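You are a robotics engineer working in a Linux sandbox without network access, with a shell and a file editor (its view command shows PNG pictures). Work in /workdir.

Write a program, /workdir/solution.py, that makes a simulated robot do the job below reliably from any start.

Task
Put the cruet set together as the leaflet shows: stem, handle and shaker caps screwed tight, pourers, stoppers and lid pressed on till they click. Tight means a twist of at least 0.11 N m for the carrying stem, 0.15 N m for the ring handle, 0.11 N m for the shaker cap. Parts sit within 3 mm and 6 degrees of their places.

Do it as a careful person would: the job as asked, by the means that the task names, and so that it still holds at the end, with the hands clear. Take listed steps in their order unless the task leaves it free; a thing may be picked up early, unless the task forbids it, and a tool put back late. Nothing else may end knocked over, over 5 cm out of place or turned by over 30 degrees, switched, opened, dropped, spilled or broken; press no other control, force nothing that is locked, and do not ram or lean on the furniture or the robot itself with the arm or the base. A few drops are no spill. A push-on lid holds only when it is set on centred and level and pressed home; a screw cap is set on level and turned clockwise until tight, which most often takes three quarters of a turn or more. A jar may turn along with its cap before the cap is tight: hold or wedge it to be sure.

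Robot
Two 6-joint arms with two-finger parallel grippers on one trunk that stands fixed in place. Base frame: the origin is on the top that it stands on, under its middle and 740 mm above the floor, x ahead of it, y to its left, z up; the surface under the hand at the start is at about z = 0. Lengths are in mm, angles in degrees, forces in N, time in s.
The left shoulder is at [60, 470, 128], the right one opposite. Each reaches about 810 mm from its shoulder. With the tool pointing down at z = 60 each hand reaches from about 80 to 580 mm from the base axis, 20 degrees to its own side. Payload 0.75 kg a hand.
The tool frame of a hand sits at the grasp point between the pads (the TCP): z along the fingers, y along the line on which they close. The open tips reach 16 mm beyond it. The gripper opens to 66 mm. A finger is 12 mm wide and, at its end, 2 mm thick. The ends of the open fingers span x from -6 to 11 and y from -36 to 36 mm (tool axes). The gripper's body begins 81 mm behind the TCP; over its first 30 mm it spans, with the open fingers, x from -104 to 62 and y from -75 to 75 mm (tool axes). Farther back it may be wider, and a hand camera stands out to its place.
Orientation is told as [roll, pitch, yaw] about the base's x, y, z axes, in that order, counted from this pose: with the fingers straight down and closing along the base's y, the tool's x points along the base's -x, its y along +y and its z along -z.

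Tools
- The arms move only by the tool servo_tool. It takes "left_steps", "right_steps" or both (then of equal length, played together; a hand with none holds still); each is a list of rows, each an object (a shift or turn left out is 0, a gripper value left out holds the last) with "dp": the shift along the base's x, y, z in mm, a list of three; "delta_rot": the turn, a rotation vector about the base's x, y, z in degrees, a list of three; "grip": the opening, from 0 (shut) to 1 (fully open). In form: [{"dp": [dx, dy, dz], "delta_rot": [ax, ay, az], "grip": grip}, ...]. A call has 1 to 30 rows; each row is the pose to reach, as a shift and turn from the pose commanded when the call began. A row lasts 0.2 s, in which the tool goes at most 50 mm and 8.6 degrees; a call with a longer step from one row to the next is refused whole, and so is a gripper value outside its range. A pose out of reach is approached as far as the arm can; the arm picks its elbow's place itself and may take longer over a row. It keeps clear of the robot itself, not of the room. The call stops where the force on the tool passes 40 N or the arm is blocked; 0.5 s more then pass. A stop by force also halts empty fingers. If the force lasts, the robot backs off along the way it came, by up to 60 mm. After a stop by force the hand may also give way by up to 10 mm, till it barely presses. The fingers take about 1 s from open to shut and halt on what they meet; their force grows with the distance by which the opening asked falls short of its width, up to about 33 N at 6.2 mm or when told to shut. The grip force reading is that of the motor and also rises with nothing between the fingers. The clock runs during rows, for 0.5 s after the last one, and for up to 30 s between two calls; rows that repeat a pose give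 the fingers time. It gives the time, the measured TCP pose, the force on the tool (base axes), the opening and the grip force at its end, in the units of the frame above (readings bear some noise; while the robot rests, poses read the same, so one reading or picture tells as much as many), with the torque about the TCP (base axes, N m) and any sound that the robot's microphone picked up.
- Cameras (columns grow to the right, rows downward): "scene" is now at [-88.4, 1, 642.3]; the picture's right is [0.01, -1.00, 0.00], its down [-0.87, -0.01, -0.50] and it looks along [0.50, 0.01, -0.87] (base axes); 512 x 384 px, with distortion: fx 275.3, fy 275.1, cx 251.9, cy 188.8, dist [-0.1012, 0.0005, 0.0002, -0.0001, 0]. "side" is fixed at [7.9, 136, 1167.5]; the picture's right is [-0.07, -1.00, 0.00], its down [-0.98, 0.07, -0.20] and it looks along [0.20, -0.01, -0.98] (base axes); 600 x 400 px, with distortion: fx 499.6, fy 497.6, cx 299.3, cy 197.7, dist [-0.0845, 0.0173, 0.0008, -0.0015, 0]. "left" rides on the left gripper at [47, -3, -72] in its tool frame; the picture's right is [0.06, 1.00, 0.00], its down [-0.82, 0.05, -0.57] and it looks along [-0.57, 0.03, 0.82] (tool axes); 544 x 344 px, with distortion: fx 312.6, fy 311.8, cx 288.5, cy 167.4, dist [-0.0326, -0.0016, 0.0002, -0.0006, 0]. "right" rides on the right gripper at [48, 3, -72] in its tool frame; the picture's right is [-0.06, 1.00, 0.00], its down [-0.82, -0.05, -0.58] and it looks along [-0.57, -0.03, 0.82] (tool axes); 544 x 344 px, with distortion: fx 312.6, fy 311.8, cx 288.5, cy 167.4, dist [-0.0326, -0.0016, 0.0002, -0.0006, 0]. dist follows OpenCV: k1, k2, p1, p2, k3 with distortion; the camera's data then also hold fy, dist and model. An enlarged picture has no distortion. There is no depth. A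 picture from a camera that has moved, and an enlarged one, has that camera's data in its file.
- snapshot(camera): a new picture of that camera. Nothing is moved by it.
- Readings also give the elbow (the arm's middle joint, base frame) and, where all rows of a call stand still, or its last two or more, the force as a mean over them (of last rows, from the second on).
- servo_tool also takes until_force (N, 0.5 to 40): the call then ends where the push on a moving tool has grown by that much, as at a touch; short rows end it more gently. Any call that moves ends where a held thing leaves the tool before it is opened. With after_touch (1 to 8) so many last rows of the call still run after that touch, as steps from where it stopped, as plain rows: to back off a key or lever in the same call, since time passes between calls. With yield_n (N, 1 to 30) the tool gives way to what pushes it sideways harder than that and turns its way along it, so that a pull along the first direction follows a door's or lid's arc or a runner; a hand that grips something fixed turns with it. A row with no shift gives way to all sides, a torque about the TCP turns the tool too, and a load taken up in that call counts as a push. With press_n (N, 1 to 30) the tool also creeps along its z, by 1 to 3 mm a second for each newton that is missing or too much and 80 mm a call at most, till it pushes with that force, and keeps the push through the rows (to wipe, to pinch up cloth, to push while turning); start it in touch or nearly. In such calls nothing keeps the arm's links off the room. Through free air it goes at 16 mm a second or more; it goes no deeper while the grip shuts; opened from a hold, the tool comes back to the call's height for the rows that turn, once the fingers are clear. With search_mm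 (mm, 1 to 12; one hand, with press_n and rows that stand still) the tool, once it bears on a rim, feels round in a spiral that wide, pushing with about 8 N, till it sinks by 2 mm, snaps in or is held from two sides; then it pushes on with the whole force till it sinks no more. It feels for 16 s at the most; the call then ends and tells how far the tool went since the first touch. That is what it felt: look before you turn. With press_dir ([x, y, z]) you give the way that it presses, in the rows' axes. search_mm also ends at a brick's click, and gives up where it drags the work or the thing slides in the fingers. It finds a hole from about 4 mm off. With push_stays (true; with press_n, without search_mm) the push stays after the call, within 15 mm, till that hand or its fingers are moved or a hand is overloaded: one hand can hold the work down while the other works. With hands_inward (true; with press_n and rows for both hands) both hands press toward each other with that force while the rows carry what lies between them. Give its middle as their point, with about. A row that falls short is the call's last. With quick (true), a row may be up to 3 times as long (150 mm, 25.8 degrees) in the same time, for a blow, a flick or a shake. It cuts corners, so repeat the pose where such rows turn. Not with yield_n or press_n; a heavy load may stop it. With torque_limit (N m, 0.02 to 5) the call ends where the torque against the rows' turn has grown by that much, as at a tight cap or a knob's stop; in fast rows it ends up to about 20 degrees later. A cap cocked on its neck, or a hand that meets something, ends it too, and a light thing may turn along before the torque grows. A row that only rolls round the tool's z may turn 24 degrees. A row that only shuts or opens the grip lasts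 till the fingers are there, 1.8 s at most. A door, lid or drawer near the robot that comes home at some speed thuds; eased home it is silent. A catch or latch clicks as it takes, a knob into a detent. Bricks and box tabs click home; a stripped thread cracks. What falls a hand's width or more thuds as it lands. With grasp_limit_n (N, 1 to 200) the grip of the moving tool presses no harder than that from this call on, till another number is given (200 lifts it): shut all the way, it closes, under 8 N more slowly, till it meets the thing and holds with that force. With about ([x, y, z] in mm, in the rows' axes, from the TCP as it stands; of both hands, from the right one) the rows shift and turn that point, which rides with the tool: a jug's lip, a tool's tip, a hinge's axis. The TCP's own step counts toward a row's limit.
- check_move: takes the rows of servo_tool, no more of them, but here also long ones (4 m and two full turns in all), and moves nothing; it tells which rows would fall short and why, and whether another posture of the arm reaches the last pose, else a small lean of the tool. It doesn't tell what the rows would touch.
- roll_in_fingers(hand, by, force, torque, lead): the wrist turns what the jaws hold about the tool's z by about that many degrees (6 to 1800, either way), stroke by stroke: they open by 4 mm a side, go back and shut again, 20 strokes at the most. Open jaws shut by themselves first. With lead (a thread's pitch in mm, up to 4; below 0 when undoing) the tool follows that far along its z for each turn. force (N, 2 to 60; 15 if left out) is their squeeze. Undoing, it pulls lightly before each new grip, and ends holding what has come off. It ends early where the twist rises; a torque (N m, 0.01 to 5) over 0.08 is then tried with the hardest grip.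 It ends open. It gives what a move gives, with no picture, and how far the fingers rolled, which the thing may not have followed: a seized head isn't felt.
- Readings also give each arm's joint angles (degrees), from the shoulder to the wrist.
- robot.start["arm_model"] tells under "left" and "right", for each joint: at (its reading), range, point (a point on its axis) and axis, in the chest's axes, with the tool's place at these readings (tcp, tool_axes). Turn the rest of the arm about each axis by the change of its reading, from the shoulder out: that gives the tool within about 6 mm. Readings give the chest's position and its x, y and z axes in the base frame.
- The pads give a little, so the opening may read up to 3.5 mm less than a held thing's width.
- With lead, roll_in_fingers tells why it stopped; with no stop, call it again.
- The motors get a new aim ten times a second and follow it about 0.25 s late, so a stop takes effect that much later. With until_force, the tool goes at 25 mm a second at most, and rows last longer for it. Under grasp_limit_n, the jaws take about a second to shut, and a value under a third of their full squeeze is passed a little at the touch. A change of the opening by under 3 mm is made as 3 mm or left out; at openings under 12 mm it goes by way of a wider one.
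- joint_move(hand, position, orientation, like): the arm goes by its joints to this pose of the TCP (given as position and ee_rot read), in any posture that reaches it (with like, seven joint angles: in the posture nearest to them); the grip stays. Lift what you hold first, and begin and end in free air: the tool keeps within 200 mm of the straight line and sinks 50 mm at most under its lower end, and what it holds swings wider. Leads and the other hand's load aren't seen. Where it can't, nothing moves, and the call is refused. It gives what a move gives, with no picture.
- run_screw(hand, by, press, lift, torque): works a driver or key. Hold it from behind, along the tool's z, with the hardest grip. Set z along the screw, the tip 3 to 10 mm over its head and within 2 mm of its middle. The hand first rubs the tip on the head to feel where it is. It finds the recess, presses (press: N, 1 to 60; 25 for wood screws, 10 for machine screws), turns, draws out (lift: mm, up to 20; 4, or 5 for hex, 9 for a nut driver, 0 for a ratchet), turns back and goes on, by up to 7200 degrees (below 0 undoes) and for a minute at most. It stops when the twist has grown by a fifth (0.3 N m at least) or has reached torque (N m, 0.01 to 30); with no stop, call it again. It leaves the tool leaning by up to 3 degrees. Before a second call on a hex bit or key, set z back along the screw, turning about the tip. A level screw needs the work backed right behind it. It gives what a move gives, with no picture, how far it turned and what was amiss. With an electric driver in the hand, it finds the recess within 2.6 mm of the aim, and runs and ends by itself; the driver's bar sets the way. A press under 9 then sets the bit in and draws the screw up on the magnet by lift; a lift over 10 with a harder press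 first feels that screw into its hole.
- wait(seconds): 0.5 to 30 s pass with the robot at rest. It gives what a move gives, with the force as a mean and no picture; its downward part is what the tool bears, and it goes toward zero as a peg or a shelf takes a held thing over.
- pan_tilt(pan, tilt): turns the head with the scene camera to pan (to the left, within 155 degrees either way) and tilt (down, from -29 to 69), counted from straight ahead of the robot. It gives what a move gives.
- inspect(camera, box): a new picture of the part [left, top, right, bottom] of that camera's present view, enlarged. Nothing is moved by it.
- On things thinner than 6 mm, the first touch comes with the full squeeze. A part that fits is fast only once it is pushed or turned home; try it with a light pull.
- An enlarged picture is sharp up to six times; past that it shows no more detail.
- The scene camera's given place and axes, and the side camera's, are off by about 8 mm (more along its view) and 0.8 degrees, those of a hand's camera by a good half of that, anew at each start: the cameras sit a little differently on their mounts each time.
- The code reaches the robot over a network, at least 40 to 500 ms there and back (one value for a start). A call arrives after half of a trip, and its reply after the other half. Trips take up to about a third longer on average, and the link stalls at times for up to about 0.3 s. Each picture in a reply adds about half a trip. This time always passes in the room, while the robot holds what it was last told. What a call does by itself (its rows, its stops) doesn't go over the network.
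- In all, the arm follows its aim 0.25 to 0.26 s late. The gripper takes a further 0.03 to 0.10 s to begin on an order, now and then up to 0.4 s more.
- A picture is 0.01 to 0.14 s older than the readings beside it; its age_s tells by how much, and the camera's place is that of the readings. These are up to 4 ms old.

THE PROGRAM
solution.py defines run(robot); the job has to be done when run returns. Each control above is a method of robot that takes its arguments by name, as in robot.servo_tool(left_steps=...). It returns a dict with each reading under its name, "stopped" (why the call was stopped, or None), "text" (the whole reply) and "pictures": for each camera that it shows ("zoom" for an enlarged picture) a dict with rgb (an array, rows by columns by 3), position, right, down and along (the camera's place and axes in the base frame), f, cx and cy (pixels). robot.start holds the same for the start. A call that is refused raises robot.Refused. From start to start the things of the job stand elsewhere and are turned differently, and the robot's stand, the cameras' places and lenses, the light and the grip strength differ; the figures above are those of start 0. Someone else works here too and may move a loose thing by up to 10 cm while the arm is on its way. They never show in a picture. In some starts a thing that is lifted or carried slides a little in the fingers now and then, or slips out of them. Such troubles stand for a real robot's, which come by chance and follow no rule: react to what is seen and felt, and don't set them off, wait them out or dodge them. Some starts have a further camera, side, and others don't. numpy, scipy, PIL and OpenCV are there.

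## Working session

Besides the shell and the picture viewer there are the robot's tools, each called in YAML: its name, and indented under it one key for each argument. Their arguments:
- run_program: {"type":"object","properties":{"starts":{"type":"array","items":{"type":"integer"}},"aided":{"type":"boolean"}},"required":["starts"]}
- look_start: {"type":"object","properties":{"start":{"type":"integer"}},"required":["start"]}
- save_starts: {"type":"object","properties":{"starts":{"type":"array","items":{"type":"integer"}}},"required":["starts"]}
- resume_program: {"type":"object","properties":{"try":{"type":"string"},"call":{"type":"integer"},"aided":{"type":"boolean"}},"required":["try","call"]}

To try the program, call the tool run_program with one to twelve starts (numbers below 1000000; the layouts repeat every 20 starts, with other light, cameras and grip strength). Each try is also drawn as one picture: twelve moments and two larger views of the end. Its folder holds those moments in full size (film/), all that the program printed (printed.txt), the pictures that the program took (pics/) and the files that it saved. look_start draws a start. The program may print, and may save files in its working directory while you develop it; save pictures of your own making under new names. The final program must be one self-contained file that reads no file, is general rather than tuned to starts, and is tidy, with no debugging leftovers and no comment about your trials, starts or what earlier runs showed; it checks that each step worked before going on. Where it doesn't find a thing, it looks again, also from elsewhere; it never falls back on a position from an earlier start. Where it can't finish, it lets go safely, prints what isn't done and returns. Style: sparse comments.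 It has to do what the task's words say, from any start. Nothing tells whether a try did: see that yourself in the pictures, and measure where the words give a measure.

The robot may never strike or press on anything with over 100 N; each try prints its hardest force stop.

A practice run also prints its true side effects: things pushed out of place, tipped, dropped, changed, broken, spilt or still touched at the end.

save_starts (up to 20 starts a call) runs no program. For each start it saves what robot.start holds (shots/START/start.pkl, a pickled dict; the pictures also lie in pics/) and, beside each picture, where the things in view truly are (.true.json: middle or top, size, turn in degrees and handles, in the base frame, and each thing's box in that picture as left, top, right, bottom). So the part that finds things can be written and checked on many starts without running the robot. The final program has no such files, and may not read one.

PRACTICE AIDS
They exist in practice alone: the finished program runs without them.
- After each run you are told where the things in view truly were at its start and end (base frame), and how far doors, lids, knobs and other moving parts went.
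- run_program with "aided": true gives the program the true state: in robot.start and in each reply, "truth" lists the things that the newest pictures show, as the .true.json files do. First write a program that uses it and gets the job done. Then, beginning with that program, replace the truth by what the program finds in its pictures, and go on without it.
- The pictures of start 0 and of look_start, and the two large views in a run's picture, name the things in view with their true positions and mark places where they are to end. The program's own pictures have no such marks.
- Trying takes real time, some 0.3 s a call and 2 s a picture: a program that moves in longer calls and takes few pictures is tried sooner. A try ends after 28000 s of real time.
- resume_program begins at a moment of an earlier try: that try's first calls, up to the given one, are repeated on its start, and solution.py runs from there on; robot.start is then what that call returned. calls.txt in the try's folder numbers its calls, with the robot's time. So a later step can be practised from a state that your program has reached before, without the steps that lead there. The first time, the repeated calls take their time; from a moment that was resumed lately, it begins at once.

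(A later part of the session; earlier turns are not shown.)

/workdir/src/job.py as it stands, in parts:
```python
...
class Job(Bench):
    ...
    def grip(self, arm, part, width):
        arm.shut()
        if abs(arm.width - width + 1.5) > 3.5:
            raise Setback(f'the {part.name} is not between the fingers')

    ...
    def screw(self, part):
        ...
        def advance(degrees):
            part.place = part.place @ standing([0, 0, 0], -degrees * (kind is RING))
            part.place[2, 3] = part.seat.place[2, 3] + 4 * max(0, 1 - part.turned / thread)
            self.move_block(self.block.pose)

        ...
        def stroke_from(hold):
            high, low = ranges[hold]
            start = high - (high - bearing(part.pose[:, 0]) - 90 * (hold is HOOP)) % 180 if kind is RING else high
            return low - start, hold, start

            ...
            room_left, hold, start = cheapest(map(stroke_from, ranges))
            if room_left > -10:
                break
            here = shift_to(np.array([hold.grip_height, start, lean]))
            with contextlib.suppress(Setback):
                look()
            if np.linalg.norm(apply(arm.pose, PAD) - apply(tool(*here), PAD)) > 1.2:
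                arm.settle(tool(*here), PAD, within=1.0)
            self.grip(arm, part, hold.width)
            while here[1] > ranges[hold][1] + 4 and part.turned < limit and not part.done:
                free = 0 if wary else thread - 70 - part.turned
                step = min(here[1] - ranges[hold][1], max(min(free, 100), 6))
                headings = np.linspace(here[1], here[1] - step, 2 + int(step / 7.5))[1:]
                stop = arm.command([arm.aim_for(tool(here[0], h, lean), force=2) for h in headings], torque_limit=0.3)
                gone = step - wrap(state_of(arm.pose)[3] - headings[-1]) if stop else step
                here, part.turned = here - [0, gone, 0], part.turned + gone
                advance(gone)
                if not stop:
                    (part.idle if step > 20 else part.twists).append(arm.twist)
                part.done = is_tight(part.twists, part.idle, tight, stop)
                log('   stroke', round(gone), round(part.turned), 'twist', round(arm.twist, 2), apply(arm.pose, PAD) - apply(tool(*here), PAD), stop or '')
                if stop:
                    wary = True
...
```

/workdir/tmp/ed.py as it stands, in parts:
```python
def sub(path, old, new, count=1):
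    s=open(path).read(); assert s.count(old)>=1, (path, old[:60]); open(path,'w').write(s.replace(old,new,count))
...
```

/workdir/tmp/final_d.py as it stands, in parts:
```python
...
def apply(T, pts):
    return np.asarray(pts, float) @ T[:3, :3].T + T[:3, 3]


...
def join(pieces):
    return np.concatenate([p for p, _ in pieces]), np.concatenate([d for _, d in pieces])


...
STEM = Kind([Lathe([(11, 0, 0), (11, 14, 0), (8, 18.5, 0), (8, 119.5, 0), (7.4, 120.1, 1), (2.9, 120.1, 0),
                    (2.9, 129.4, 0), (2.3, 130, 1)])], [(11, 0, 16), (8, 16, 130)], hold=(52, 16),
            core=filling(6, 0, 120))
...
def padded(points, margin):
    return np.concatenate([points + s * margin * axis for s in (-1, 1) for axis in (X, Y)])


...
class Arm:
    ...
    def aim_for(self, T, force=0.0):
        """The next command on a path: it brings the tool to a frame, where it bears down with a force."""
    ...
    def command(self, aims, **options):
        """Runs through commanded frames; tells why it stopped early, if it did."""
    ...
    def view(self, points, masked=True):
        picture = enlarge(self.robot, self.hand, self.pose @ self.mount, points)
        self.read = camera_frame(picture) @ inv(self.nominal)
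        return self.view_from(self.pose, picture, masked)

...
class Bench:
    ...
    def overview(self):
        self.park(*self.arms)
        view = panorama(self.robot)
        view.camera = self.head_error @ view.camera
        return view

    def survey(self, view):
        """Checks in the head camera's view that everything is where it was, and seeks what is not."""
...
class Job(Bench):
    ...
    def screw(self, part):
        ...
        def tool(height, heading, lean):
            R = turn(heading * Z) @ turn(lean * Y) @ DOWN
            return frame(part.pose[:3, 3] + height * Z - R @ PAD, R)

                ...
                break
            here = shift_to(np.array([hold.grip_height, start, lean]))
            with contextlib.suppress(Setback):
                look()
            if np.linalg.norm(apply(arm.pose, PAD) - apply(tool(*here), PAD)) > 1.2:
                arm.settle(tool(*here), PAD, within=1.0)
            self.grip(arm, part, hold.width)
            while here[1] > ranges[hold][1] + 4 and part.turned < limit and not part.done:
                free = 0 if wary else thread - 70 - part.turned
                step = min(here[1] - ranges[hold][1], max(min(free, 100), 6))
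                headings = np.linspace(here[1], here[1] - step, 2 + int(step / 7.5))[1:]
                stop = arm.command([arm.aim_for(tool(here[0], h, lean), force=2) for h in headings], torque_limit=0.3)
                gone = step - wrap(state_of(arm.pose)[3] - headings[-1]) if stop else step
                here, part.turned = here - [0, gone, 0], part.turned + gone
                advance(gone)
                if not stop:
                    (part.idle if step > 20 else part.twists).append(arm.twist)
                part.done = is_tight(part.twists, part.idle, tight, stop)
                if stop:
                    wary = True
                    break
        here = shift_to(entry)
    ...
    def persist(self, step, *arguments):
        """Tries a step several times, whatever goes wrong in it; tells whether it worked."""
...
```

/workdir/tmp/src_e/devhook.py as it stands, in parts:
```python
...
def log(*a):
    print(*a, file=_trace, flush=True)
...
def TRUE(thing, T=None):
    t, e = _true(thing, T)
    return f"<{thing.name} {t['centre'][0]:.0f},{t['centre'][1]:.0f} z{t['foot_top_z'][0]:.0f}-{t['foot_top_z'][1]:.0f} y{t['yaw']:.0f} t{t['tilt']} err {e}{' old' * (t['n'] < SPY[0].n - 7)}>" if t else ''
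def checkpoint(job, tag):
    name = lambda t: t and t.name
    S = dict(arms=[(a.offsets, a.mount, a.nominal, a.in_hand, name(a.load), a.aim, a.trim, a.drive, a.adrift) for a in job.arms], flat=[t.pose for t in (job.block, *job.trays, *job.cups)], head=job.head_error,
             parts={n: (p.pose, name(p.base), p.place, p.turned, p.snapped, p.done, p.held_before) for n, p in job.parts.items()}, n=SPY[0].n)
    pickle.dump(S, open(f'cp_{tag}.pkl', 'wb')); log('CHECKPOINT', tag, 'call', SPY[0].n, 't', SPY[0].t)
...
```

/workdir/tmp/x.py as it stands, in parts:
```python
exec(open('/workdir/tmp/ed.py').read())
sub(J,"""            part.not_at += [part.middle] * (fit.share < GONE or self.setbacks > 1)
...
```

```bash
cd /workdir && python3 - <<'EOF'
exec(open('/workdir/tmp/ed.py').read())
sub(J,"""                free = 0 if wary else thread - 70 - part.turned
                step = min(here[1] - ranges[hold][1], max(min(free, 100), 6))
                headings = np.linspace(here[1], here[1] - step, 2 + int(step / 7.5))[1:]
                stop = arm.command([arm.aim_for(tool(here[0], h, lean), force=2) for h in headings], torque_limit=0.3)
""","""                free = 0 if wary else thread - 70 - part.turned
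                most, pace, push = (40, 3, 7) if part.turned < 30 else (100, 7.5, 2)  # slow and firm till it catches
                step = min(here[1] - ranges[hold][1], max(min(free, most), 6))
                headings = np.linspace(here[1], here[1] - step, 2 + int(step / pace))[int(push < 5):]
                stop = arm.command([arm.aim_for(tool(here[0], h, lean), push) for h in headings], torque_limit=0.3)
""")
EOF
cat > exp/two.py <<'EOF'

def assemble(self):
    for name in ('stem', 'ring'):
        checkpoint(self, name)
        if not self.persist(self.mount, self.parts[name]):
            log('FAILED', name)
            self.persist(self.withdraw, False)
    self.persist(lambda: self.survey(self.overview()))
Job.assemble = assemble
EOF
python3 build.py src/devhook.py exp/two.py
```

```text
2229 lines
```

run_program:
  starts: [1080,1081,1082,1083,1084,1085,1086,1087,1088,1089,1090,1091]
  aided: true

```text
start 1080: the program ran to its end; ended at 591 s after 291 calls; force stops 0; side effects: none; picture: runs/044_start1080/film.png
truly, at the start (base frame, mm): cruet block middle [259.0, -60.0, 23.0], turned 4.0 degrees; oil cruet middle [358.0, 249.0, 57.0], turned -87.0 degrees; vinegar cruet middle [376.0, -329.0, 50.0], turned -82.0 degrees; salt shaker middle [197.0, 257.0, 35.0], turned -87.0 degrees; pepper shaker middle [220.0, -367.0, 35.0], turned -82.0 degrees; toothpick pot middle [203.0, 135.0, 39.0], turned -87.0 degrees; carrying stem middle [377.0, 145.0, 69.0], turned -87.0 degrees; ring handle middle [377.0, -228.0, 34.0], turned -82.0 degrees; oil pourer middle [277.0, 260.0, 24.0], turned -87.0 degrees; oil stopper middle [280.0, 200.0, 15.0], turned -87.0 degrees; vinegar pourer middle [277.0, -315.0, 17.0], turned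 -122.0 degrees; vinegar stopper middle [320.0, -310.0, 12.0], turned 105.0 degrees; shaker cap middle [200.0, 197.0, 11.0], turned -87.0 degrees; shaker cap middle [211.0, -308.0, 11.0], turned -82.0 degrees; toothpick lid middle [203.0, -247.0, 14.0], turned -82.0 degrees; parts tray middle [296.0, -296.0, 9.0], turned -82.0 degrees
truly, at the end (base frame, mm): cruet block middle [255.0, -59.0, 23.0], turned 4.0 degrees; oil cruet middle [357.0, 249.0, 57.0], turned -87.0 degrees; vinegar cruet middle [376.0, -330.0, 50.0], turned -82.0 degrees; salt shaker middle [197.0, 257.0, 35.0], turned -87.0 degrees; pepper shaker middle [220.0, -368.0, 35.0], turned -82.0 degrees; toothpick pot middle [202.0, 135.0, 39.0], turned -87.0 degrees; carrying stem middle [252.0, -23.0, 100.0], turned -158.0 degrees; ring handle middle [252.0, -23.0, 185.0], turned 8.0 degrees; oil pourer middle [277.0, 261.0, 24.0], turned -87.0 degrees; oil stopper middle [279.0, 201.0, 15.0], turned -87.0 degrees; vinegar pourer middle [277.0, -316.0, 17.0], turned -75.0 degrees; vinegar stopper middle [322.0, -309.0, 12.0], turned 28.0 degrees; shaker cap middle [199.0, 197.0, 11.0], turned -87.0 degrees; shaker cap middle [211.0, -308.0, 11.0], turned -82.0 degrees; toothpick lid middle [202.0, -247.0, 14.0], turned -82.0 degrees; parts tray middle [295.0, -296.0, 9.0], turned -82.0 degrees
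Not done: oil cruet, vinegar cruet, oil pourer, vinegar pourer, oil stopper, vinegar stopper, salt shaker, pepper shaker, salt cap, pepper cap, pot, lid

start 1081: the program ran to its end; ended at 599 s after 300 calls; force stops 0; side effects: none; picture: runs/044_start1081/film.png
truly, at the start (base frame, mm): cruet block middle [278.0, -37.0, 23.0], turned -88.0 degrees; oil cruet middle [355.0, 245.0, 57.0], turned -90.0 degrees; vinegar cruet middle [373.0, -315.0, 50.0], turned -88.0 degrees; salt shaker middle [195.0, 260.0, 35.0], turned -90.0 degrees; pepper shaker middle [214.0, -336.0, 35.0], turned -88.0 degrees; toothpick pot middle [195.0, 138.0, 39.0], turned -90.0 degrees; carrying stem middle [370.0, 140.0, 69.0], turned -90.0 degrees; ring handle middle [384.0, -214.0, 34.0], turned -88.0 degrees; oil pourer middle [275.0, 260.0, 24.0], turned -90.0 degrees; oil stopper middle [311.0, 172.0, 12.0], turned -174.0 degrees; vinegar pourer middle [262.0, -280.0, 17.0], turned -13.0 degrees; vinegar stopper middle [314.0, -293.0, 12.0], turned -124.0 degrees; shaker cap middle [195.0, 200.0, 11.0], turned -90.0 degrees; shaker cap middle [211.0, -276.0, 11.0], turned -88.0 degrees; toothpick lid middle [209.0, -214.0, 14.0], turned -88.0 degrees; parts tray middle [280.0, 200.0, 9.0], turned -90.0 degrees
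truly, at the end (base frame, mm): cruet block middle [282.0, -44.0, 23.0], turned -92.0 degrees; oil cruet middle [354.0, 246.0, 57.0], turned -90.0 degrees; vinegar cruet middle [373.0, -315.0, 50.0], turned -88.0 degrees; salt shaker middle [194.0, 261.0, 35.0], turned -90.0 degrees; pepper shaker middle [213.0, -336.0, 35.0], turned -88.0 degrees; toothpick pot middle [194.0, 139.0, 39.0], turned -90.0 degrees; carrying stem middle [317.0, -45.0, 100.0], turned -151.0 degrees; ring handle middle [317.0, -45.0, 185.0], turned 77.0 degrees; oil pourer middle [274.0, 261.0, 24.0], turned -90.0 degrees; oil stopper middle [310.0, 174.0, 12.0], turned 102.0 degrees; vinegar pourer middle [266.0, -265.0, 17.0], turned 73.0 degrees; vinegar stopper middle [313.0, -295.0, 12.0], turned -101.0 degrees; shaker cap middle [194.0, 201.0, 11.0], turned -90.0 degrees; shaker cap middle [211.0, -276.0, 11.0], turned -88.0 degrees; toothpick lid middle [208.0, -214.0, 14.0], turned -88.0 degrees; parts tray middle [296.0, -273.0, 9.0], turned -88.0 degrees
Not done: oil cruet, vinegar cruet, oil pourer, vinegar pourer, oil stopper, vinegar stopper, salt shaker, pepper shaker, salt cap, pepper cap, pot, lid

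start 1082: the program ran to its end; ended at 563 s after 322 calls; force stops 0; side effects: none; picture: runs/044_start1082/film.png
truly, at the start (base frame, mm): cruet block middle [350.0, -39.0, 23.0], turned -152.0 degrees; oil cruet middle [466.0, 252.0, 57.0], turned -91.0 degrees; vinegar cruet middle [455.0, -345.0, 50.0], turned -90.0 degrees; salt shaker middle [306.0, 269.0, 35.0], turned -91.0 degrees; pepper shaker middle [295.0, -360.0, 35.0], turned -90.0 degrees; toothpick pot middle [305.0, 147.0, 39.0], turned -91.0 degrees; carrying stem middle [480.0, 147.0, 69.0], turned -91.0 degrees; ring handle middle [470.0, -245.0, 34.0], turned -90.0 degrees; oil pourer middle [361.0, 276.0, 17.0], turned -141.0 degrees; oil stopper middle [420.0, 181.0, 12.0], turned 107.0 degrees; vinegar pourer middle [375.0, -360.0, 24.0], turned -90.0 degrees; vinegar stopper middle [427.0, -278.0, 12.0], turned 34.0 degrees; shaker cap middle [306.0, 209.0, 11.0], turned -91.0 degrees; shaker cap middle [295.0, -300.0, 11.0], turned -90.0 degrees; toothpick lid middle [295.0, -238.0, 14.0], turned -90.0 degrees; parts tray middle [380.0, -300.0, 9.0], turned -90.0 degrees
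truly, at the end (base frame, mm): cruet block middle [350.0, -43.0, 23.0], turned -154.0 degrees; oil cruet middle [465.0, 253.0, 57.0], turned -91.0 degrees; vinegar cruet middle [455.0, -345.0, 50.0], turned -90.0 degrees; salt shaker middle [305.0, 270.0, 35.0], turned -91.0 degrees; pepper shaker middle [295.0, -360.0, 35.0], turned -90.0 degrees; toothpick pot middle [304.0, 148.0, 39.0], turned -91.0 degrees; carrying stem middle [365.0, -76.0, 100.0], turned -172.0 degrees; ring handle middle [365.0, -76.0, 185.0], turned 26.0 degrees; oil pourer middle [353.0, 284.0, 17.0], turned 133.0 degrees; oil stopper middle [418.0, 185.0, 12.0], turned 84.0 degrees; vinegar pourer middle [375.0, -360.0, 24.0], turned -90.0 degrees; vinegar stopper middle [425.0, -276.0, 12.0], turned 141.0 degrees; shaker cap middle [304.0, 210.0, 11.0], turned -91.0 degrees; shaker cap middle [295.0, -300.0, 11.0], turned -90.0 degrees; toothpick lid middle [294.0, -238.0, 14.0], turned -90.0 degrees; parts tray middle [380.0, -300.0, 9.0], turned -90.0 degrees
Not done: oil cruet, vinegar cruet, oil pourer, vinegar pourer, oil stopper, vinegar stopper, salt shaker, pepper shaker, salt cap, pepper cap, pot, lid

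start 1083: the program ran to its end; ended at 591 s after 316 calls; force stops 0; side effects: none; picture: runs/044_start1083/film.png
truly, at the start (base frame, mm): cruet block middle [169.0, 15.0, 23.0], turned -89.0 degrees; oil cruet middle [265.0, 267.0, 57.0], turned -113.0 degrees; vinegar cruet middle [259.0, -272.0, 50.0], turned -88.0 degrees; salt shaker middle [95.0, 310.0, 35.0], turned -90.0 degrees; pepper shaker middle [100.0, -293.0, 35.0], turned -88.0 degrees; toothpick pot middle [95.0, 188.0, 39.0], turned -90.0 degrees; carrying stem middle [270.0, 190.0, 69.0], turned -90.0 degrees; ring handle middle [270.0, -172.0, 34.0], turned -88.0 degrees; oil pourer middle [175.0, 310.0, 24.0], turned -90.0 degrees; oil stopper middle [147.0, 235.0, 12.0], turned 145.0 degrees; vinegar pourer middle [187.0, -264.0, 17.0], turned 7.0 degrees; vinegar stopper middle [200.0, -222.0, 12.0], turned -67.0 degrees; shaker cap middle [95.0, 250.0, 11.0], turned -90.0 degrees; shaker cap middle [97.0, -233.0, 11.0], turned -88.0 degrees; toothpick lid middle [95.0, -171.0, 14.0], turned -88.0 degrees; leaflet middle [456.0, 317.0, 133.0], turned -96.0 degrees
truly, at the end (base frame, mm): cruet block middle [171.0, 17.0, 23.0], turned -88.0 degrees; oil cruet middle [265.0, 267.0, 57.0], turned -113.0 degrees; vinegar cruet middle [258.0, -273.0, 50.0], turned -88.0 degrees; salt shaker middle [95.0, 310.0, 35.0], turned -90.0 degrees; pepper shaker middle [99.0, -294.0, 35.0], turned -88.0 degrees; toothpick pot middle [95.0, 188.0, 39.0], turned -90.0 degrees; carrying stem middle [207.0, 19.0, 100.0], turned 60.0 degrees; ring handle middle [207.0, 19.0, 185.0], turned 96.0 degrees; oil pourer middle [175.0, 310.0, 24.0], turned -90.0 degrees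; oil stopper middle [148.0, 237.0, 12.0], turned 58.0 degrees; vinegar pourer middle [187.0, -264.0, 17.0], turned 56.0 degrees; vinegar stopper middle [200.0, -221.0, 12.0], turned 73.0 degrees; shaker cap middle [95.0, 250.0, 11.0], turned -90.0 degrees; shaker cap middle [97.0, -234.0, 11.0], turned -88.0 degrees; toothpick lid middle [94.0, -172.0, 14.0], turned -88.0 degrees; leaflet middle [456.0, 317.0, 133.0], turned -96.0 degrees
Not done: oil cruet, vinegar cruet, oil pourer, vinegar pourer, oil stopper, vinegar stopper, salt shaker, pepper shaker, salt cap, pepper cap, pot, lid

start 1084: the program ran to its end; ended at 644 s after 362 calls; force stops 0; side effects: none; picture: runs/044_start1084/film.png
truly, at the start (base frame, mm): cruet block middle [329.0, -15.0, 23.0], turned -87.0 degrees; oil cruet middle [417.0, 246.0, 57.0], turned 73.0 degrees; vinegar cruet middle [416.0, -290.0, 50.0], turned -90.0 degrees; salt shaker middle [255.0, 305.0, 35.0], turned -90.0 degrees; pepper shaker middle [256.0, -304.0, 35.0], turned -90.0 degrees; toothpick pot middle [255.0, 183.0, 39.0], turned -90.0 degrees; carrying stem middle [430.0, 185.0, 69.0], turned -90.0 degrees; ring handle middle [431.0, -190.0, 34.0], turned -90.0 degrees; oil pourer middle [304.0, 290.0, 17.0], turned -129.0 degrees; oil stopper middle [335.0, 245.0, 15.0], turned -90.0 degrees; vinegar pourer middle [336.0, -304.0, 24.0], turned -90.0 degrees; vinegar stopper middle [336.0, -244.0, 15.0], turned -90.0 degrees; shaker cap middle [255.0, 245.0, 11.0], turned -90.0 degrees; shaker cap middle [256.0, -244.0, 11.0], turned -90.0 degrees; toothpick lid middle [256.0, -182.0, 14.0], turned -90.0 degrees; parts tray middle [341.0, -244.0, 9.0], turned -90.0 degrees
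truly, at the end (base frame, mm): cruet block middle [329.0, -16.0, 23.0], turned -88.0 degrees; oil cruet middle [416.0, 246.0, 57.0], turned 73.0 degrees; vinegar cruet middle [415.0, -290.0, 50.0], turned -90.0 degrees; salt shaker middle [255.0, 306.0, 35.0], turned -90.0 degrees; pepper shaker middle [255.0, -304.0, 35.0], turned -90.0 degrees; toothpick pot middle [254.0, 184.0, 39.0], turned -90.0 degrees; carrying stem middle [365.0, -15.0, 100.0], turned -166.0 degrees; ring handle middle [365.0, -15.0, 185.0], turned 89.0 degrees; oil pourer middle [303.0, 290.0, 17.0], turned -129.0 degrees; oil stopper middle [334.0, 246.0, 15.0], turned -90.0 degrees; vinegar pourer middle [335.0, -305.0, 24.0], turned -90.0 degrees; vinegar stopper middle [336.0, -245.0, 15.0], turned -90.0 degrees; shaker cap middle [254.0, 246.0, 11.0], turned -90.0 degrees; shaker cap middle [256.0, -244.0, 11.0], turned -90.0 degrees; toothpick lid middle [256.0, -182.0, 14.0], turned -90.0 degrees; parts tray middle [339.0, 246.0, 9.0], turned -90.0 degrees
Not done: oil cruet, vinegar cruet, oil pourer, vinegar pourer, oil stopper, vinegar stopper, salt shaker, pepper shaker, salt cap, pepper cap, pot, lid

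start 1085: the program ran to its end; ended at 598 s after 343 calls; force stops 0; side effects: none; picture: runs/044_start1085/film.png
truly, at the start (base frame, mm): cruet block middle [273.0, -30.0, 23.0], turned 9.0 degrees; oil cruet middle [355.0, 245.0, 57.0], turned -90.0 degrees; vinegar cruet middle [349.0, -342.0, 50.0], turned -91.0 degrees; salt shaker middle [195.0, 260.0, 35.0], turned -90.0 degrees; pepper shaker middle [189.0, -356.0, 35.0], turned -91.0 degrees; toothpick pot middle [195.0, 138.0, 39.0], turned -90.0 degrees; carrying stem middle [370.0, 140.0, 69.0], turned -90.0 degrees; ring handle middle [365.0, -243.0, 34.0], turned -91.0 degrees; oil pourer middle [275.0, 260.0, 24.0], turned -90.0 degrees; oil stopper middle [281.0, 186.0, 12.0], turned 100.0 degrees; vinegar pourer middle [269.0, -357.0, 24.0], turned -91.0 degrees; vinegar stopper middle [292.0, -305.0, 12.0], turned -110.0 degrees; shaker cap middle [195.0, 200.0, 11.0], turned -90.0 degrees; shaker cap middle [190.0, -296.0, 11.0], turned -91.0 degrees; toothpick lid middle [190.0, -234.0, 14.0], turned -91.0 degrees; parts tray middle [275.0, -297.0, 9.0], turned -91.0 degrees
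truly, at the end (base frame, mm): cruet block middle [273.0, -22.0, 23.0], turned 6.0 degrees; oil cruet middle [354.0, 246.0, 57.0], turned -90.0 degrees; vinegar cruet middle [349.0, -342.0, 50.0], turned -91.0 degrees; salt shaker middle [194.0, 261.0, 35.0], turned -90.0 degrees; pepper shaker middle [189.0, -356.0, 35.0], turned -91.0 degrees; toothpick pot middle [194.0, 139.0, 39.0], turned -90.0 degrees; carrying stem middle [270.0, 14.0, 100.0], turned -160.0 degrees; ring handle middle [270.0, 14.0, 185.0], turned 5.0 degrees; oil pourer middle [274.0, 261.0, 24.0], turned -90.0 degrees; oil stopper middle [281.0, 187.0, 12.0], turned 16.0 degrees; vinegar pourer middle [269.0, -357.0, 24.0], turned -91.0 degrees; vinegar stopper middle [290.0, -303.0, 12.0], turned 149.0 degrees; shaker cap middle [194.0, 201.0, 11.0], turned -90.0 degrees; shaker cap middle [190.0, -296.0, 11.0], turned -91.0 degrees; toothpick lid middle [190.0, -234.0, 14.0], turned -91.0 degrees; parts tray middle [275.0, -297.0, 9.0], turned -91.0 degrees
Not done: oil cruet, vinegar cruet, oil pourer, vinegar pourer, oil stopper, vinegar stopper, salt shaker, pepper shaker, salt cap, pepper cap, pot, lid

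start 1086: the program ran to its end; ended at 594 s after 317 calls; force stops 0; side effects: none; picture: runs/044_start1086/film.png
truly, at the start (base frame, mm): cruet block middle [273.0, -42.0, 23.0], turned -91.0 degrees; oil cruet middle [356.0, 219.0, 57.0], turned -166.0 degrees; vinegar cruet middle [354.0, -342.0, 50.0], turned -95.0 degrees; salt shaker middle [195.0, 249.0, 35.0], turned -86.0 degrees; pepper shaker middle [193.0, -344.0, 35.0], turned -95.0 degrees; toothpick pot middle [204.0, 127.0, 39.0], turned -86.0 degrees; carrying stem middle [378.0, 142.0, 69.0], turned -86.0 degrees; ring handle middle [377.0, -243.0, 34.0], turned -95.0 degrees; oil pourer middle [275.0, 255.0, 24.0], turned -86.0 degrees; oil stopper middle [279.0, 195.0, 15.0], turned -86.0 degrees; vinegar pourer middle [273.0, -350.0, 24.0], turned -95.0 degrees; vinegar stopper middle [249.0, -295.0, 12.0], turned -167.0 degrees; shaker cap middle [200.0, 189.0, 11.0], turned -86.0 degrees; shaker cap middle [198.0, -284.0, 11.0], turned -95.0 degrees; toothpick lid middle [203.0, -222.0, 14.0], turned -95.0 degrees; leaflet middle [567.0, 224.0, 133.0], turned -90.0 degrees
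truly, at the end (base frame, mm): cruet block middle [275.0, -43.0, 23.0], turned -92.0 degrees; oil cruet middle [355.0, 220.0, 57.0], turned -166.0 degrees; vinegar cruet middle [355.0, -342.0, 50.0], turned -95.0 degrees; salt shaker middle [195.0, 249.0, 35.0], turned -86.0 degrees; pepper shaker middle [194.0, -344.0, 35.0], turned -95.0 degrees; toothpick pot middle [203.0, 128.0, 39.0], turned -86.0 degrees; carrying stem middle [311.0, -44.0, 100.0], turned -149.0 degrees; ring handle middle [311.0, -44.0, 185.0], turned -94.0 degrees; oil pourer middle [274.0, 255.0, 24.0], turned -86.0 degrees; oil stopper middle [279.0, 195.0, 15.0], turned -86.0 degrees; vinegar pourer middle [274.0, -350.0, 24.0], turned -95.0 degrees; vinegar stopper middle [250.0, -297.0, 12.0], turned -96.0 degrees; shaker cap middle [199.0, 190.0, 11.0], turned -86.0 degrees; shaker cap middle [199.0, -284.0, 11.0], turned -95.0 degrees; toothpick lid middle [204.0, -222.0, 14.0], turned -95.0 degrees; parts tray middle [284.0, -291.0, 9.0], turned -95.0 degrees
Not done: oil cruet, vinegar cruet, oil pourer, vinegar pourer, oil stopper, vinegar stopper, salt shaker, pepper shaker, salt cap, pepper cap, pot, lid

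start 1087: the program ran to its end; ended at 668 s after 292 calls; force stops 0; side effects: none; picture: runs/044_start1087/film.png
truly, at the start (base frame, mm): cruet block middle [278.0, -53.0, 23.0], turned -72.0 degrees; oil cruet middle [356.0, 247.0, 57.0], turned -100.0 degrees; vinegar cruet middle [365.0, -357.0, 50.0], turned -89.0 degrees; salt shaker middle [200.0, 289.0, 35.0], turned -100.0 degrees; pepper shaker middle [205.0, -374.0, 35.0], turned -89.0 degrees; toothpick pot middle [180.0, 169.0, 39.0], turned -100.0 degrees; carrying stem middle [353.0, 141.0, 69.0], turned -100.0 degrees; ring handle middle [379.0, -257.0, 34.0], turned -89.0 degrees; oil pourer middle [299.0, 192.0, 17.0], turned 173.0 degrees; oil stopper middle [241.0, 193.0, 12.0], turned -25.0 degrees; vinegar pourer middle [307.0, -342.0, 17.0], turned 80.0 degrees; vinegar stopper middle [250.0, -300.0, 12.0], turned -58.0 degrees; shaker cap middle [190.0, 230.0, 11.0], turned -100.0 degrees; shaker cap middle [204.0, -314.0, 11.0], turned -89.0 degrees; toothpick lid middle [204.0, -252.0, 14.0], turned -89.0 degrees; parts tray middle [274.0, 216.0, 9.0], turned -100.0 degrees
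truly, at the end (base frame, mm): cruet block middle [278.0, -54.0, 23.0], turned -73.0 degrees; oil cruet middle [355.0, 248.0, 57.0], turned -100.0 degrees; vinegar cruet middle [364.0, -358.0, 50.0], turned -89.0 degrees; salt shaker middle [200.0, 290.0, 35.0], turned -100.0 degrees; pepper shaker middle [204.0, -375.0, 35.0], turned -89.0 degrees; toothpick pot middle [179.0, 169.0, 39.0], turned -100.0 degrees; carrying stem middle [312.0, -44.0, 100.0], turned -177.0 degrees; ring handle middle [312.0, -44.0, 185.0], turned -76.0 degrees; oil pourer middle [299.0, 202.0, 17.0], turned 87.0 degrees; oil stopper middle [243.0, 194.0, 12.0], turned 0.0 degrees; vinegar pourer middle [307.0, -342.0, 17.0], turned 23.0 degrees; vinegar stopper middle [252.0, -301.0, 12.0], turned -19.0 degrees; shaker cap middle [190.0, 231.0, 11.0], turned -100.0 degrees; shaker cap middle [204.0, -315.0, 11.0], turned -89.0 degrees; toothpick lid middle [203.0, -253.0, 14.0], turned -89.0 degrees; parts tray middle [289.0, -314.0, 9.0], turned -89.0 degrees
Not done: oil cruet, vinegar cruet, oil pourer, vinegar pourer, oil stopper, vinegar stopper, salt shaker, pepper shaker, salt cap, pepper cap, pot, lid

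start 1088: the program ran to its end; ended at 952 s after 543 calls; force stops 0; side effects: none; picture: runs/044_start1088/film.png
truly, at the start (base frame, mm): cruet block middle [235.0, -77.0, 23.0], turned 174.0 degrees; oil cruet middle [355.0, 245.0, 57.0], turned -90.0 degrees; vinegar cruet middle [362.0, -346.0, 50.0], turned -92.0 degrees; salt shaker middle [195.0, 260.0, 35.0], turned -90.0 degrees; pepper shaker middle [202.0, -357.0, 35.0], turned -92.0 degrees; toothpick pot middle [195.0, 138.0, 39.0], turned -90.0 degrees; carrying stem middle [370.0, 140.0, 69.0], turned -90.0 degrees; ring handle middle [380.0, -247.0, 34.0], turned -92.0 degrees; oil pourer middle [275.0, 260.0, 24.0], turned -90.0 degrees; oil stopper middle [279.0, 172.0, 12.0], turned 175.0 degrees; vinegar pourer middle [260.0, -316.0, 17.0], turned 12.0 degrees; vinegar stopper middle [308.0, -292.0, 12.0], turned -6.0 degrees; shaker cap middle [195.0, 200.0, 11.0], turned -90.0 degrees; shaker cap middle [204.0, -297.0, 11.0], turned -92.0 degrees; toothpick lid middle [205.0, -235.0, 14.0], turned -92.0 degrees; parts tray middle [280.0, 200.0, 9.0], turned -90.0 degrees
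truly, at the end (base frame, mm): cruet block middle [233.0, -87.0, 23.0], turned 171.0 degrees; oil cruet middle [354.0, 246.0, 57.0], turned -90.0 degrees; vinegar cruet middle [362.0, -347.0, 50.0], turned -92.0 degrees; salt shaker middle [194.0, 261.0, 35.0], turned -90.0 degrees; pepper shaker middle [201.0, -358.0, 35.0], turned -92.0 degrees; toothpick pot middle [194.0, 139.0, 39.0], turned -90.0 degrees; carrying stem middle [228.0, -122.0, 100.0], turned 170.0 degrees; ring handle middle [228.0, -122.0, 185.0], turned 178.0 degrees; oil pourer middle [274.0, 261.0, 24.0], turned -90.0 degrees; oil stopper middle [278.0, 175.0, 12.0], turned 92.0 degrees; vinegar pourer middle [260.0, -316.0, 17.0], turned 61.0 degrees; vinegar stopper middle [305.0, -292.0, 12.0], turned 151.0 degrees; shaker cap middle [194.0, 201.0, 11.0], turned -90.0 degrees; shaker cap middle [203.0, -298.0, 11.0], turned -92.0 degrees; toothpick lid middle [205.0, -236.0, 14.0], turned -92.0 degrees; parts tray middle [288.0, -300.0, 9.0], turned -92.0 degrees
Setback: the stem does not go into its place
Not done: oil cruet, vinegar cruet, oil pourer, vinegar pourer, oil stopper, vinegar stopper, salt shaker, pepper shaker, salt cap, pepper cap, pot, lid

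start 1089: the program ran to its end; ended at 689 s after 385 calls; force stops 0; side effects: none; picture: runs/044_start1089/film.png
truly, at the start (base frame, mm): cruet block middle [243.0, -19.0, 23.0], turned 3.0 degrees; oil cruet middle [362.0, 289.0, 57.0], turned -94.0 degrees; vinegar cruet middle [368.0, -295.0, 50.0], turned -90.0 degrees; salt shaker middle [203.0, 315.0, 35.0], turned -94.0 degrees; pepper shaker middle [208.0, -310.0, 35.0], turned -90.0 degrees; toothpick pot middle [195.0, 193.0, 39.0], turned -94.0 degrees; carrying stem middle [370.0, 184.0, 69.0], turned -94.0 degrees; ring handle middle [383.0, -195.0, 34.0], turned -90.0 degrees; oil pourer middle [283.0, 310.0, 24.0], turned -94.0 degrees; oil stopper middle [326.0, 234.0, 12.0], turned -94.0 degrees; vinegar pourer middle [262.0, -319.0, 17.0], turned -64.0 degrees; vinegar stopper middle [288.0, -250.0, 15.0], turned -90.0 degrees; shaker cap middle [199.0, 255.0, 11.0], turned -94.0 degrees; shaker cap middle [208.0, -250.0, 11.0], turned -90.0 degrees; toothpick lid middle [208.0, -188.0, 14.0], turned -90.0 degrees; parts tray middle [293.0, -250.0, 9.0], turned -90.0 degrees
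truly, at the end (base frame, mm): cruet block middle [243.0, -17.0, 23.0], turned 3.0 degrees; oil cruet middle [361.0, 290.0, 57.0], turned -94.0 degrees; vinegar cruet middle [368.0, -295.0, 50.0], turned -90.0 degrees; salt shaker middle [202.0, 316.0, 35.0], turned -94.0 degrees; pepper shaker middle [208.0, -310.0, 35.0], turned -90.0 degrees; toothpick pot middle [194.0, 194.0, 39.0], turned -94.0 degrees; carrying stem middle [241.0, 19.0, 100.0], turned 159.0 degrees; ring handle middle [241.0, 19.0, 185.0], turned 4.0 degrees; oil pourer middle [282.0, 310.0, 24.0], turned -94.0 degrees; oil stopper middle [323.0, 235.0, 12.0], turned 172.0 degrees; vinegar pourer middle [250.0, -327.0, 17.0], turned -150.0 degrees; vinegar stopper middle [288.0, -250.0, 15.0], turned -90.0 degrees; shaker cap middle [198.0, 256.0, 11.0], turned -94.0 degrees; shaker cap middle [208.0, -250.0, 11.0], turned -90.0 degrees; toothpick lid middle [208.0, -188.0, 14.0], turned -90.0 degrees; parts tray middle [283.0, 250.0, 9.0], turned -94.0 degrees
Not done: oil cruet, vinegar cruet, oil pourer, vinegar pourer, oil stopper, vinegar stopper, salt shaker, pepper shaker, salt cap, pepper cap, pot, lid

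start 1090: the program ran to its end; ended at 722 s after 360 calls; force stops 0; side effects: none; picture: runs/044_start1090/film.png
truly, at the start (base frame, mm): cruet block middle [169.0, -15.0, 23.0], turned -95.0 degrees; oil cruet middle [257.0, 296.0, 57.0], turned -90.0 degrees; vinegar cruet middle [255.0, -295.0, 50.0], turned -90.0 degrees; salt shaker middle [97.0, 310.0, 35.0], turned -90.0 degrees; pepper shaker middle [95.0, -310.0, 35.0], turned -90.0 degrees; toothpick pot middle [98.0, 188.0, 39.0], turned -90.0 degrees; carrying stem middle [273.0, 191.0, 69.0], turned -90.0 degrees; ring handle middle [270.0, -195.0, 34.0], turned -90.0 degrees; oil pourer middle [177.0, 310.0, 24.0], turned -90.0 degrees; oil stopper middle [208.0, 242.0, 12.0], turned -38.0 degrees; vinegar pourer middle [152.0, -299.0, 17.0], turned -149.0 degrees; vinegar stopper middle [195.0, -265.0, 12.0], turned 83.0 degrees; shaker cap middle [97.0, 250.0, 11.0], turned -90.0 degrees; shaker cap middle [95.0, -250.0, 11.0], turned -90.0 degrees; toothpick lid middle [95.0, -188.0, 14.0], turned -90.0 degrees; leaflet middle [452.0, 257.0, 133.0], turned -92.0 degrees
truly, at the end (base frame, mm): cruet block middle [172.0, -18.0, 23.0], turned -97.0 degrees; oil cruet middle [256.0, 298.0, 57.0], turned -89.0 degrees; vinegar cruet middle [255.0, -296.0, 50.0], turned -90.0 degrees; salt shaker middle [96.0, 311.0, 35.0], turned -89.0 degrees; pepper shaker middle [95.0, -310.0, 35.0], turned -90.0 degrees; toothpick pot middle [97.0, 189.0, 39.0], turned -89.0 degrees; carrying stem middle [208.0, -23.0, 100.0], turned -174.0 degrees; ring handle middle [208.0, -23.0, 185.0], turned -111.0 degrees; oil pourer middle [176.0, 312.0, 24.0], turned -89.0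 degrees; oil stopper middle [206.0, 242.0, 12.0], turned -135.0 degrees; vinegar pourer middle [151.0, -299.0, 17.0], turned 165.0 degrees; vinegar stopper middle [193.0, -266.0, 12.0], turned -163.0 degrees; shaker cap middle [96.0, 251.0, 11.0], turned -89.0 degrees; shaker cap middle [95.0, -250.0, 11.0], turned -90.0 degrees; toothpick lid middle [95.0, -188.0, 14.0], turned -90.0 degrees; parts tray middle [181.0, 252.0, 9.0], turned -89.0 degrees
Not done: oil cruet, vinegar cruet, oil pourer, vinegar pourer, oil stopper, vinegar stopper, salt shaker, pepper shaker, salt cap, pepper cap, pot, lid

start 1091: the program ran to its end; ended at 554 s after 295 calls; force stops 0; side effects: none; picture: runs/044_start1091/film.png
truly, at the start (base frame, mm): cruet block middle [241.0, -49.0, 23.0], turned -114.0 degrees; oil cruet middle [342.0, 220.0, 57.0], turned 9.0 degrees; vinegar cruet middle [355.0, -345.0, 50.0], turned -90.0 degrees; salt shaker middle [195.0, 260.0, 35.0], turned -90.0 degrees; pepper shaker middle [195.0, -360.0, 35.0], turned -90.0 degrees; toothpick pot middle [195.0, 138.0, 39.0], turned -90.0 degrees; carrying stem middle [370.0, 140.0, 69.0], turned -90.0 degrees; ring handle middle [370.0, -245.0, 34.0], turned -90.0 degrees; oil pourer middle [275.0, 260.0, 24.0], turned -90.0 degrees; oil stopper middle [249.0, 182.0, 12.0], turned 13.0 degrees; vinegar pourer middle [251.0, -348.0, 17.0], turned -104.0 degrees; vinegar stopper middle [301.0, -278.0, 12.0], turned -127.0 degrees; shaker cap middle [195.0, 200.0, 11.0], turned -90.0 degrees; shaker cap middle [195.0, -300.0, 11.0], turned -90.0 degrees; toothpick lid middle [195.0, -238.0, 14.0], turned -90.0 degrees; parts tray middle [280.0, -300.0, 9.0], turned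 -90.0 degrees
truly, at the end (base frame, mm): cruet block middle [242.0, -51.0, 23.0], turned -115.0 degrees; oil cruet middle [342.0, 221.0, 57.0], turned 9.0 degrees; vinegar cruet middle [354.0, -345.0, 50.0], turned -90.0 degrees; salt shaker middle [194.0, 260.0, 35.0], turned -90.0 degrees; pepper shaker middle [194.0, -360.0, 35.0], turned -90.0 degrees; toothpick pot middle [195.0, 138.0, 39.0], turned -90.0 degrees; carrying stem middle [275.0, -67.0, 100.0], turned -175.0 degrees; ring handle middle [275.0, -67.0, 185.0], turned -116.0 degrees; oil pourer middle [274.0, 261.0, 24.0], turned -90.0 degrees; oil stopper middle [249.0, 180.0, 12.0], turned -77.0 degrees; vinegar pourer middle [253.0, -349.0, 17.0], turned -29.0 degrees; vinegar stopper middle [300.0, -276.0, 12.0], turned 76.0 degrees; shaker cap middle [195.0, 200.0, 11.0], turned -90.0 degrees; shaker cap middle [194.0, -300.0, 11.0], turned -90.0 degrees; toothpick lid middle [194.0, -238.0, 14.0], turned -90.0 degrees; parts tray middle [279.0, -300.0, 9.0], turned -90.0 degrees
Not done: oil cruet, vinegar cruet, oil pourer, vinegar pourer, oil stopper, vinegar stopper, salt shaker, pepper shaker, salt cap, pepper cap, pot, lid
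```

```bash
cd /workdir && cp tmp/final_d.py solution.py && cat > tmp/rq2.py <<'EOF'
import re, glob, pickle, numpy as np, os
w=lambda a,p=360:(a+p/2)%p-p/2
RUN=os.environ.get('R','044')
for part in ('stem','ring'):
  for d in sorted(glob.glob(f'/workdir/runs/{RUN}_start*')):
    L=open(d+'/trace.txt').read().split('\n')
    k=[i for i,l in enumerate(L) if l.startswith('SCREW '+part)]
    if not k: continue
    L=L[k[-1]:]; ev=[]; y0=None; turned=0
    for l in L:
        if l.startswith('   look'):
            m=re.search('<'+part+r'.*?y(-?\d+) t.*<block.*?y(-?\d+) t',l)
            if not m: continue
            rel=int(m[1])-int(m[2]); y0=rel if y0 is None else y0
            true=turned+w(-(rel-y0)-turned)
            if turned>1390: ev.append(f'[{true:.0f}|{w(rel,180):+.0f}]' if part=='ring' else f'[{true:.0f}]')
        elif l.startswith('   stroke'):
            s=l.split(); turned=int(s[2])
            if turned>1400: ev.append(f'{float(s[4])*100:.0f}')
        if l.startswith('TIGHT'): base=l.split()[2]; break
    print(d[-4:], part, 'set', w(y0,180) if part=='ring' else '', 'base', base, ' '.join(ev))
EOF
python3 - < tmp/rq2.py
```

```text
1080 stem set  base 12 13 14 20 23 30 30 32 31 26 20 17 32 27 27 [1440]
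1081 stem set  base 13 14 9 16 18 19 23 31 31 33 39 [1439]
1082 stem set  base 11 10 10 11 12 18 12 12 18 20 21 26 30 27 19 13 17 [1453] 28 23 19 16 22 31 [1453]
1083 stem set  base 12 12 13 20 21 23 27 30 30 35 30 26 22 [1440]
1084 stem set  base 11 8 12 14 13 12 10 11 15 21 24 28 32 28 27 15 18 [1454] 30 26 [1454]
1085 stem set  base 11 9 10 14 21 21 15 22 27 32 34 [1440]
1086 stem set  base 13 14 10 12 14 16 29 30 29 31 35 27 19 [1440]
1087 stem set  base 12 14 14 14 15 17 24 29 32 33 28 25 20 21 [1440]
1088 stem set  base 15 14 18 21 24 34 31 29 30 29 13 27 36 35 [1440]
1089 stem set  base 9 11 8 14 11 9 12 16 20 22 27 26 30 26 20 10 19 [1452] 30 21 [1454]
1090 stem set  base 12 9 10 8 12 11 19 25 21 31 29 37 28 [1454]
1091 stem set  base 11 9 11 11 10 16 21 25 27 30 24 22 18 23 30 25 25 [1454] 13 [1454]
1080 ring set -4.0 base 13 13 15 16 24 22 14 19 30 36 39 [1432|+4]
1081 ring set -4.0 base 15 12 18 16 15 12 23 25 [1434|+2] 27 21 20 30 32 40 [1447|-11]
1082 ring set -4.0 base 10 5 14 14 21 18 11 11 23 26 35 36 [1436|+0]
1083 ring set -3.0 base 15 19 13 21 31 27 23 21 28 37 41 [1433|+4]
1084 ring set -4.0 base 7 5 4 9 15 27 27 33 [1439|-3]
1085 ring set -5.0 base 12 9 16 16 21 20 16 17 26 27 36 39 [1436|-1]
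1086 ring set -5.0 base 14 12 11 13 23 25 16 [1422|+13] 14 28 31 35 40 [1437|-2]
1087 ring set -4.0 base 14 14 15 15 24 18 14 23 28 32 27 [1429|+7] 41 43 [1439|-3]
1088 ring set 1.0 base 15 17 16 19 27 22 17 19 25 30 33 40 [1434|+7]
1089 ring set -4.0 base 12 15 13 8 23 12 14 19 25 33 31 42 [1435|+1]
1090 ring set -4.0 base 12 12 17 15 [1414|+22] 13 13 21 27 26 16 10 28 33 42 [1450|-14]
1091 ring set -5.0 base 13 11 13 [1408|+27] 16 23 17 12 19 22 29 33 37 [1436|-1]
```

```bash
cd /workdir && cp tmp/src_e/job.py src/job.py && diff -r src tmp/src_e && python3 - <<'EOF'
exec(open('/workdir/tmp/ed.py').read())
sub(J,"""            high, low = ranges[hold]
            start = high""","""            high, low = ranges[hold]
            high -= 25 * (not part.turned)
            start = high""")
sub(J,"""            self.grip(arm, part, hold.width)
            while here[1]""","""            self.grip(arm, part, hold.width)
            if not part.turned:
                arm.command([arm.aim_for(tool(here[0], here[1] + back, lean), force=2) for back in (5, 10, 15, 20, 25, 25)])
                here, part.turned = here + [0, 25, 0], 1
                advance(-25)
                log('   back', BACK(arm, part))
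            while here[1]""")
EOF
cat >> exp/two.py <<'EOF'
def BACK(arm, part):
    arm.view(padded(apply(part.pose, part.kind.points), 8))
    return TRUE(part), TRUE(part.base if part.kind is STEM else part.base.base)
EOF
python3 build.py src/devhook.py exp/two.py
```

```text
2237 lines
```

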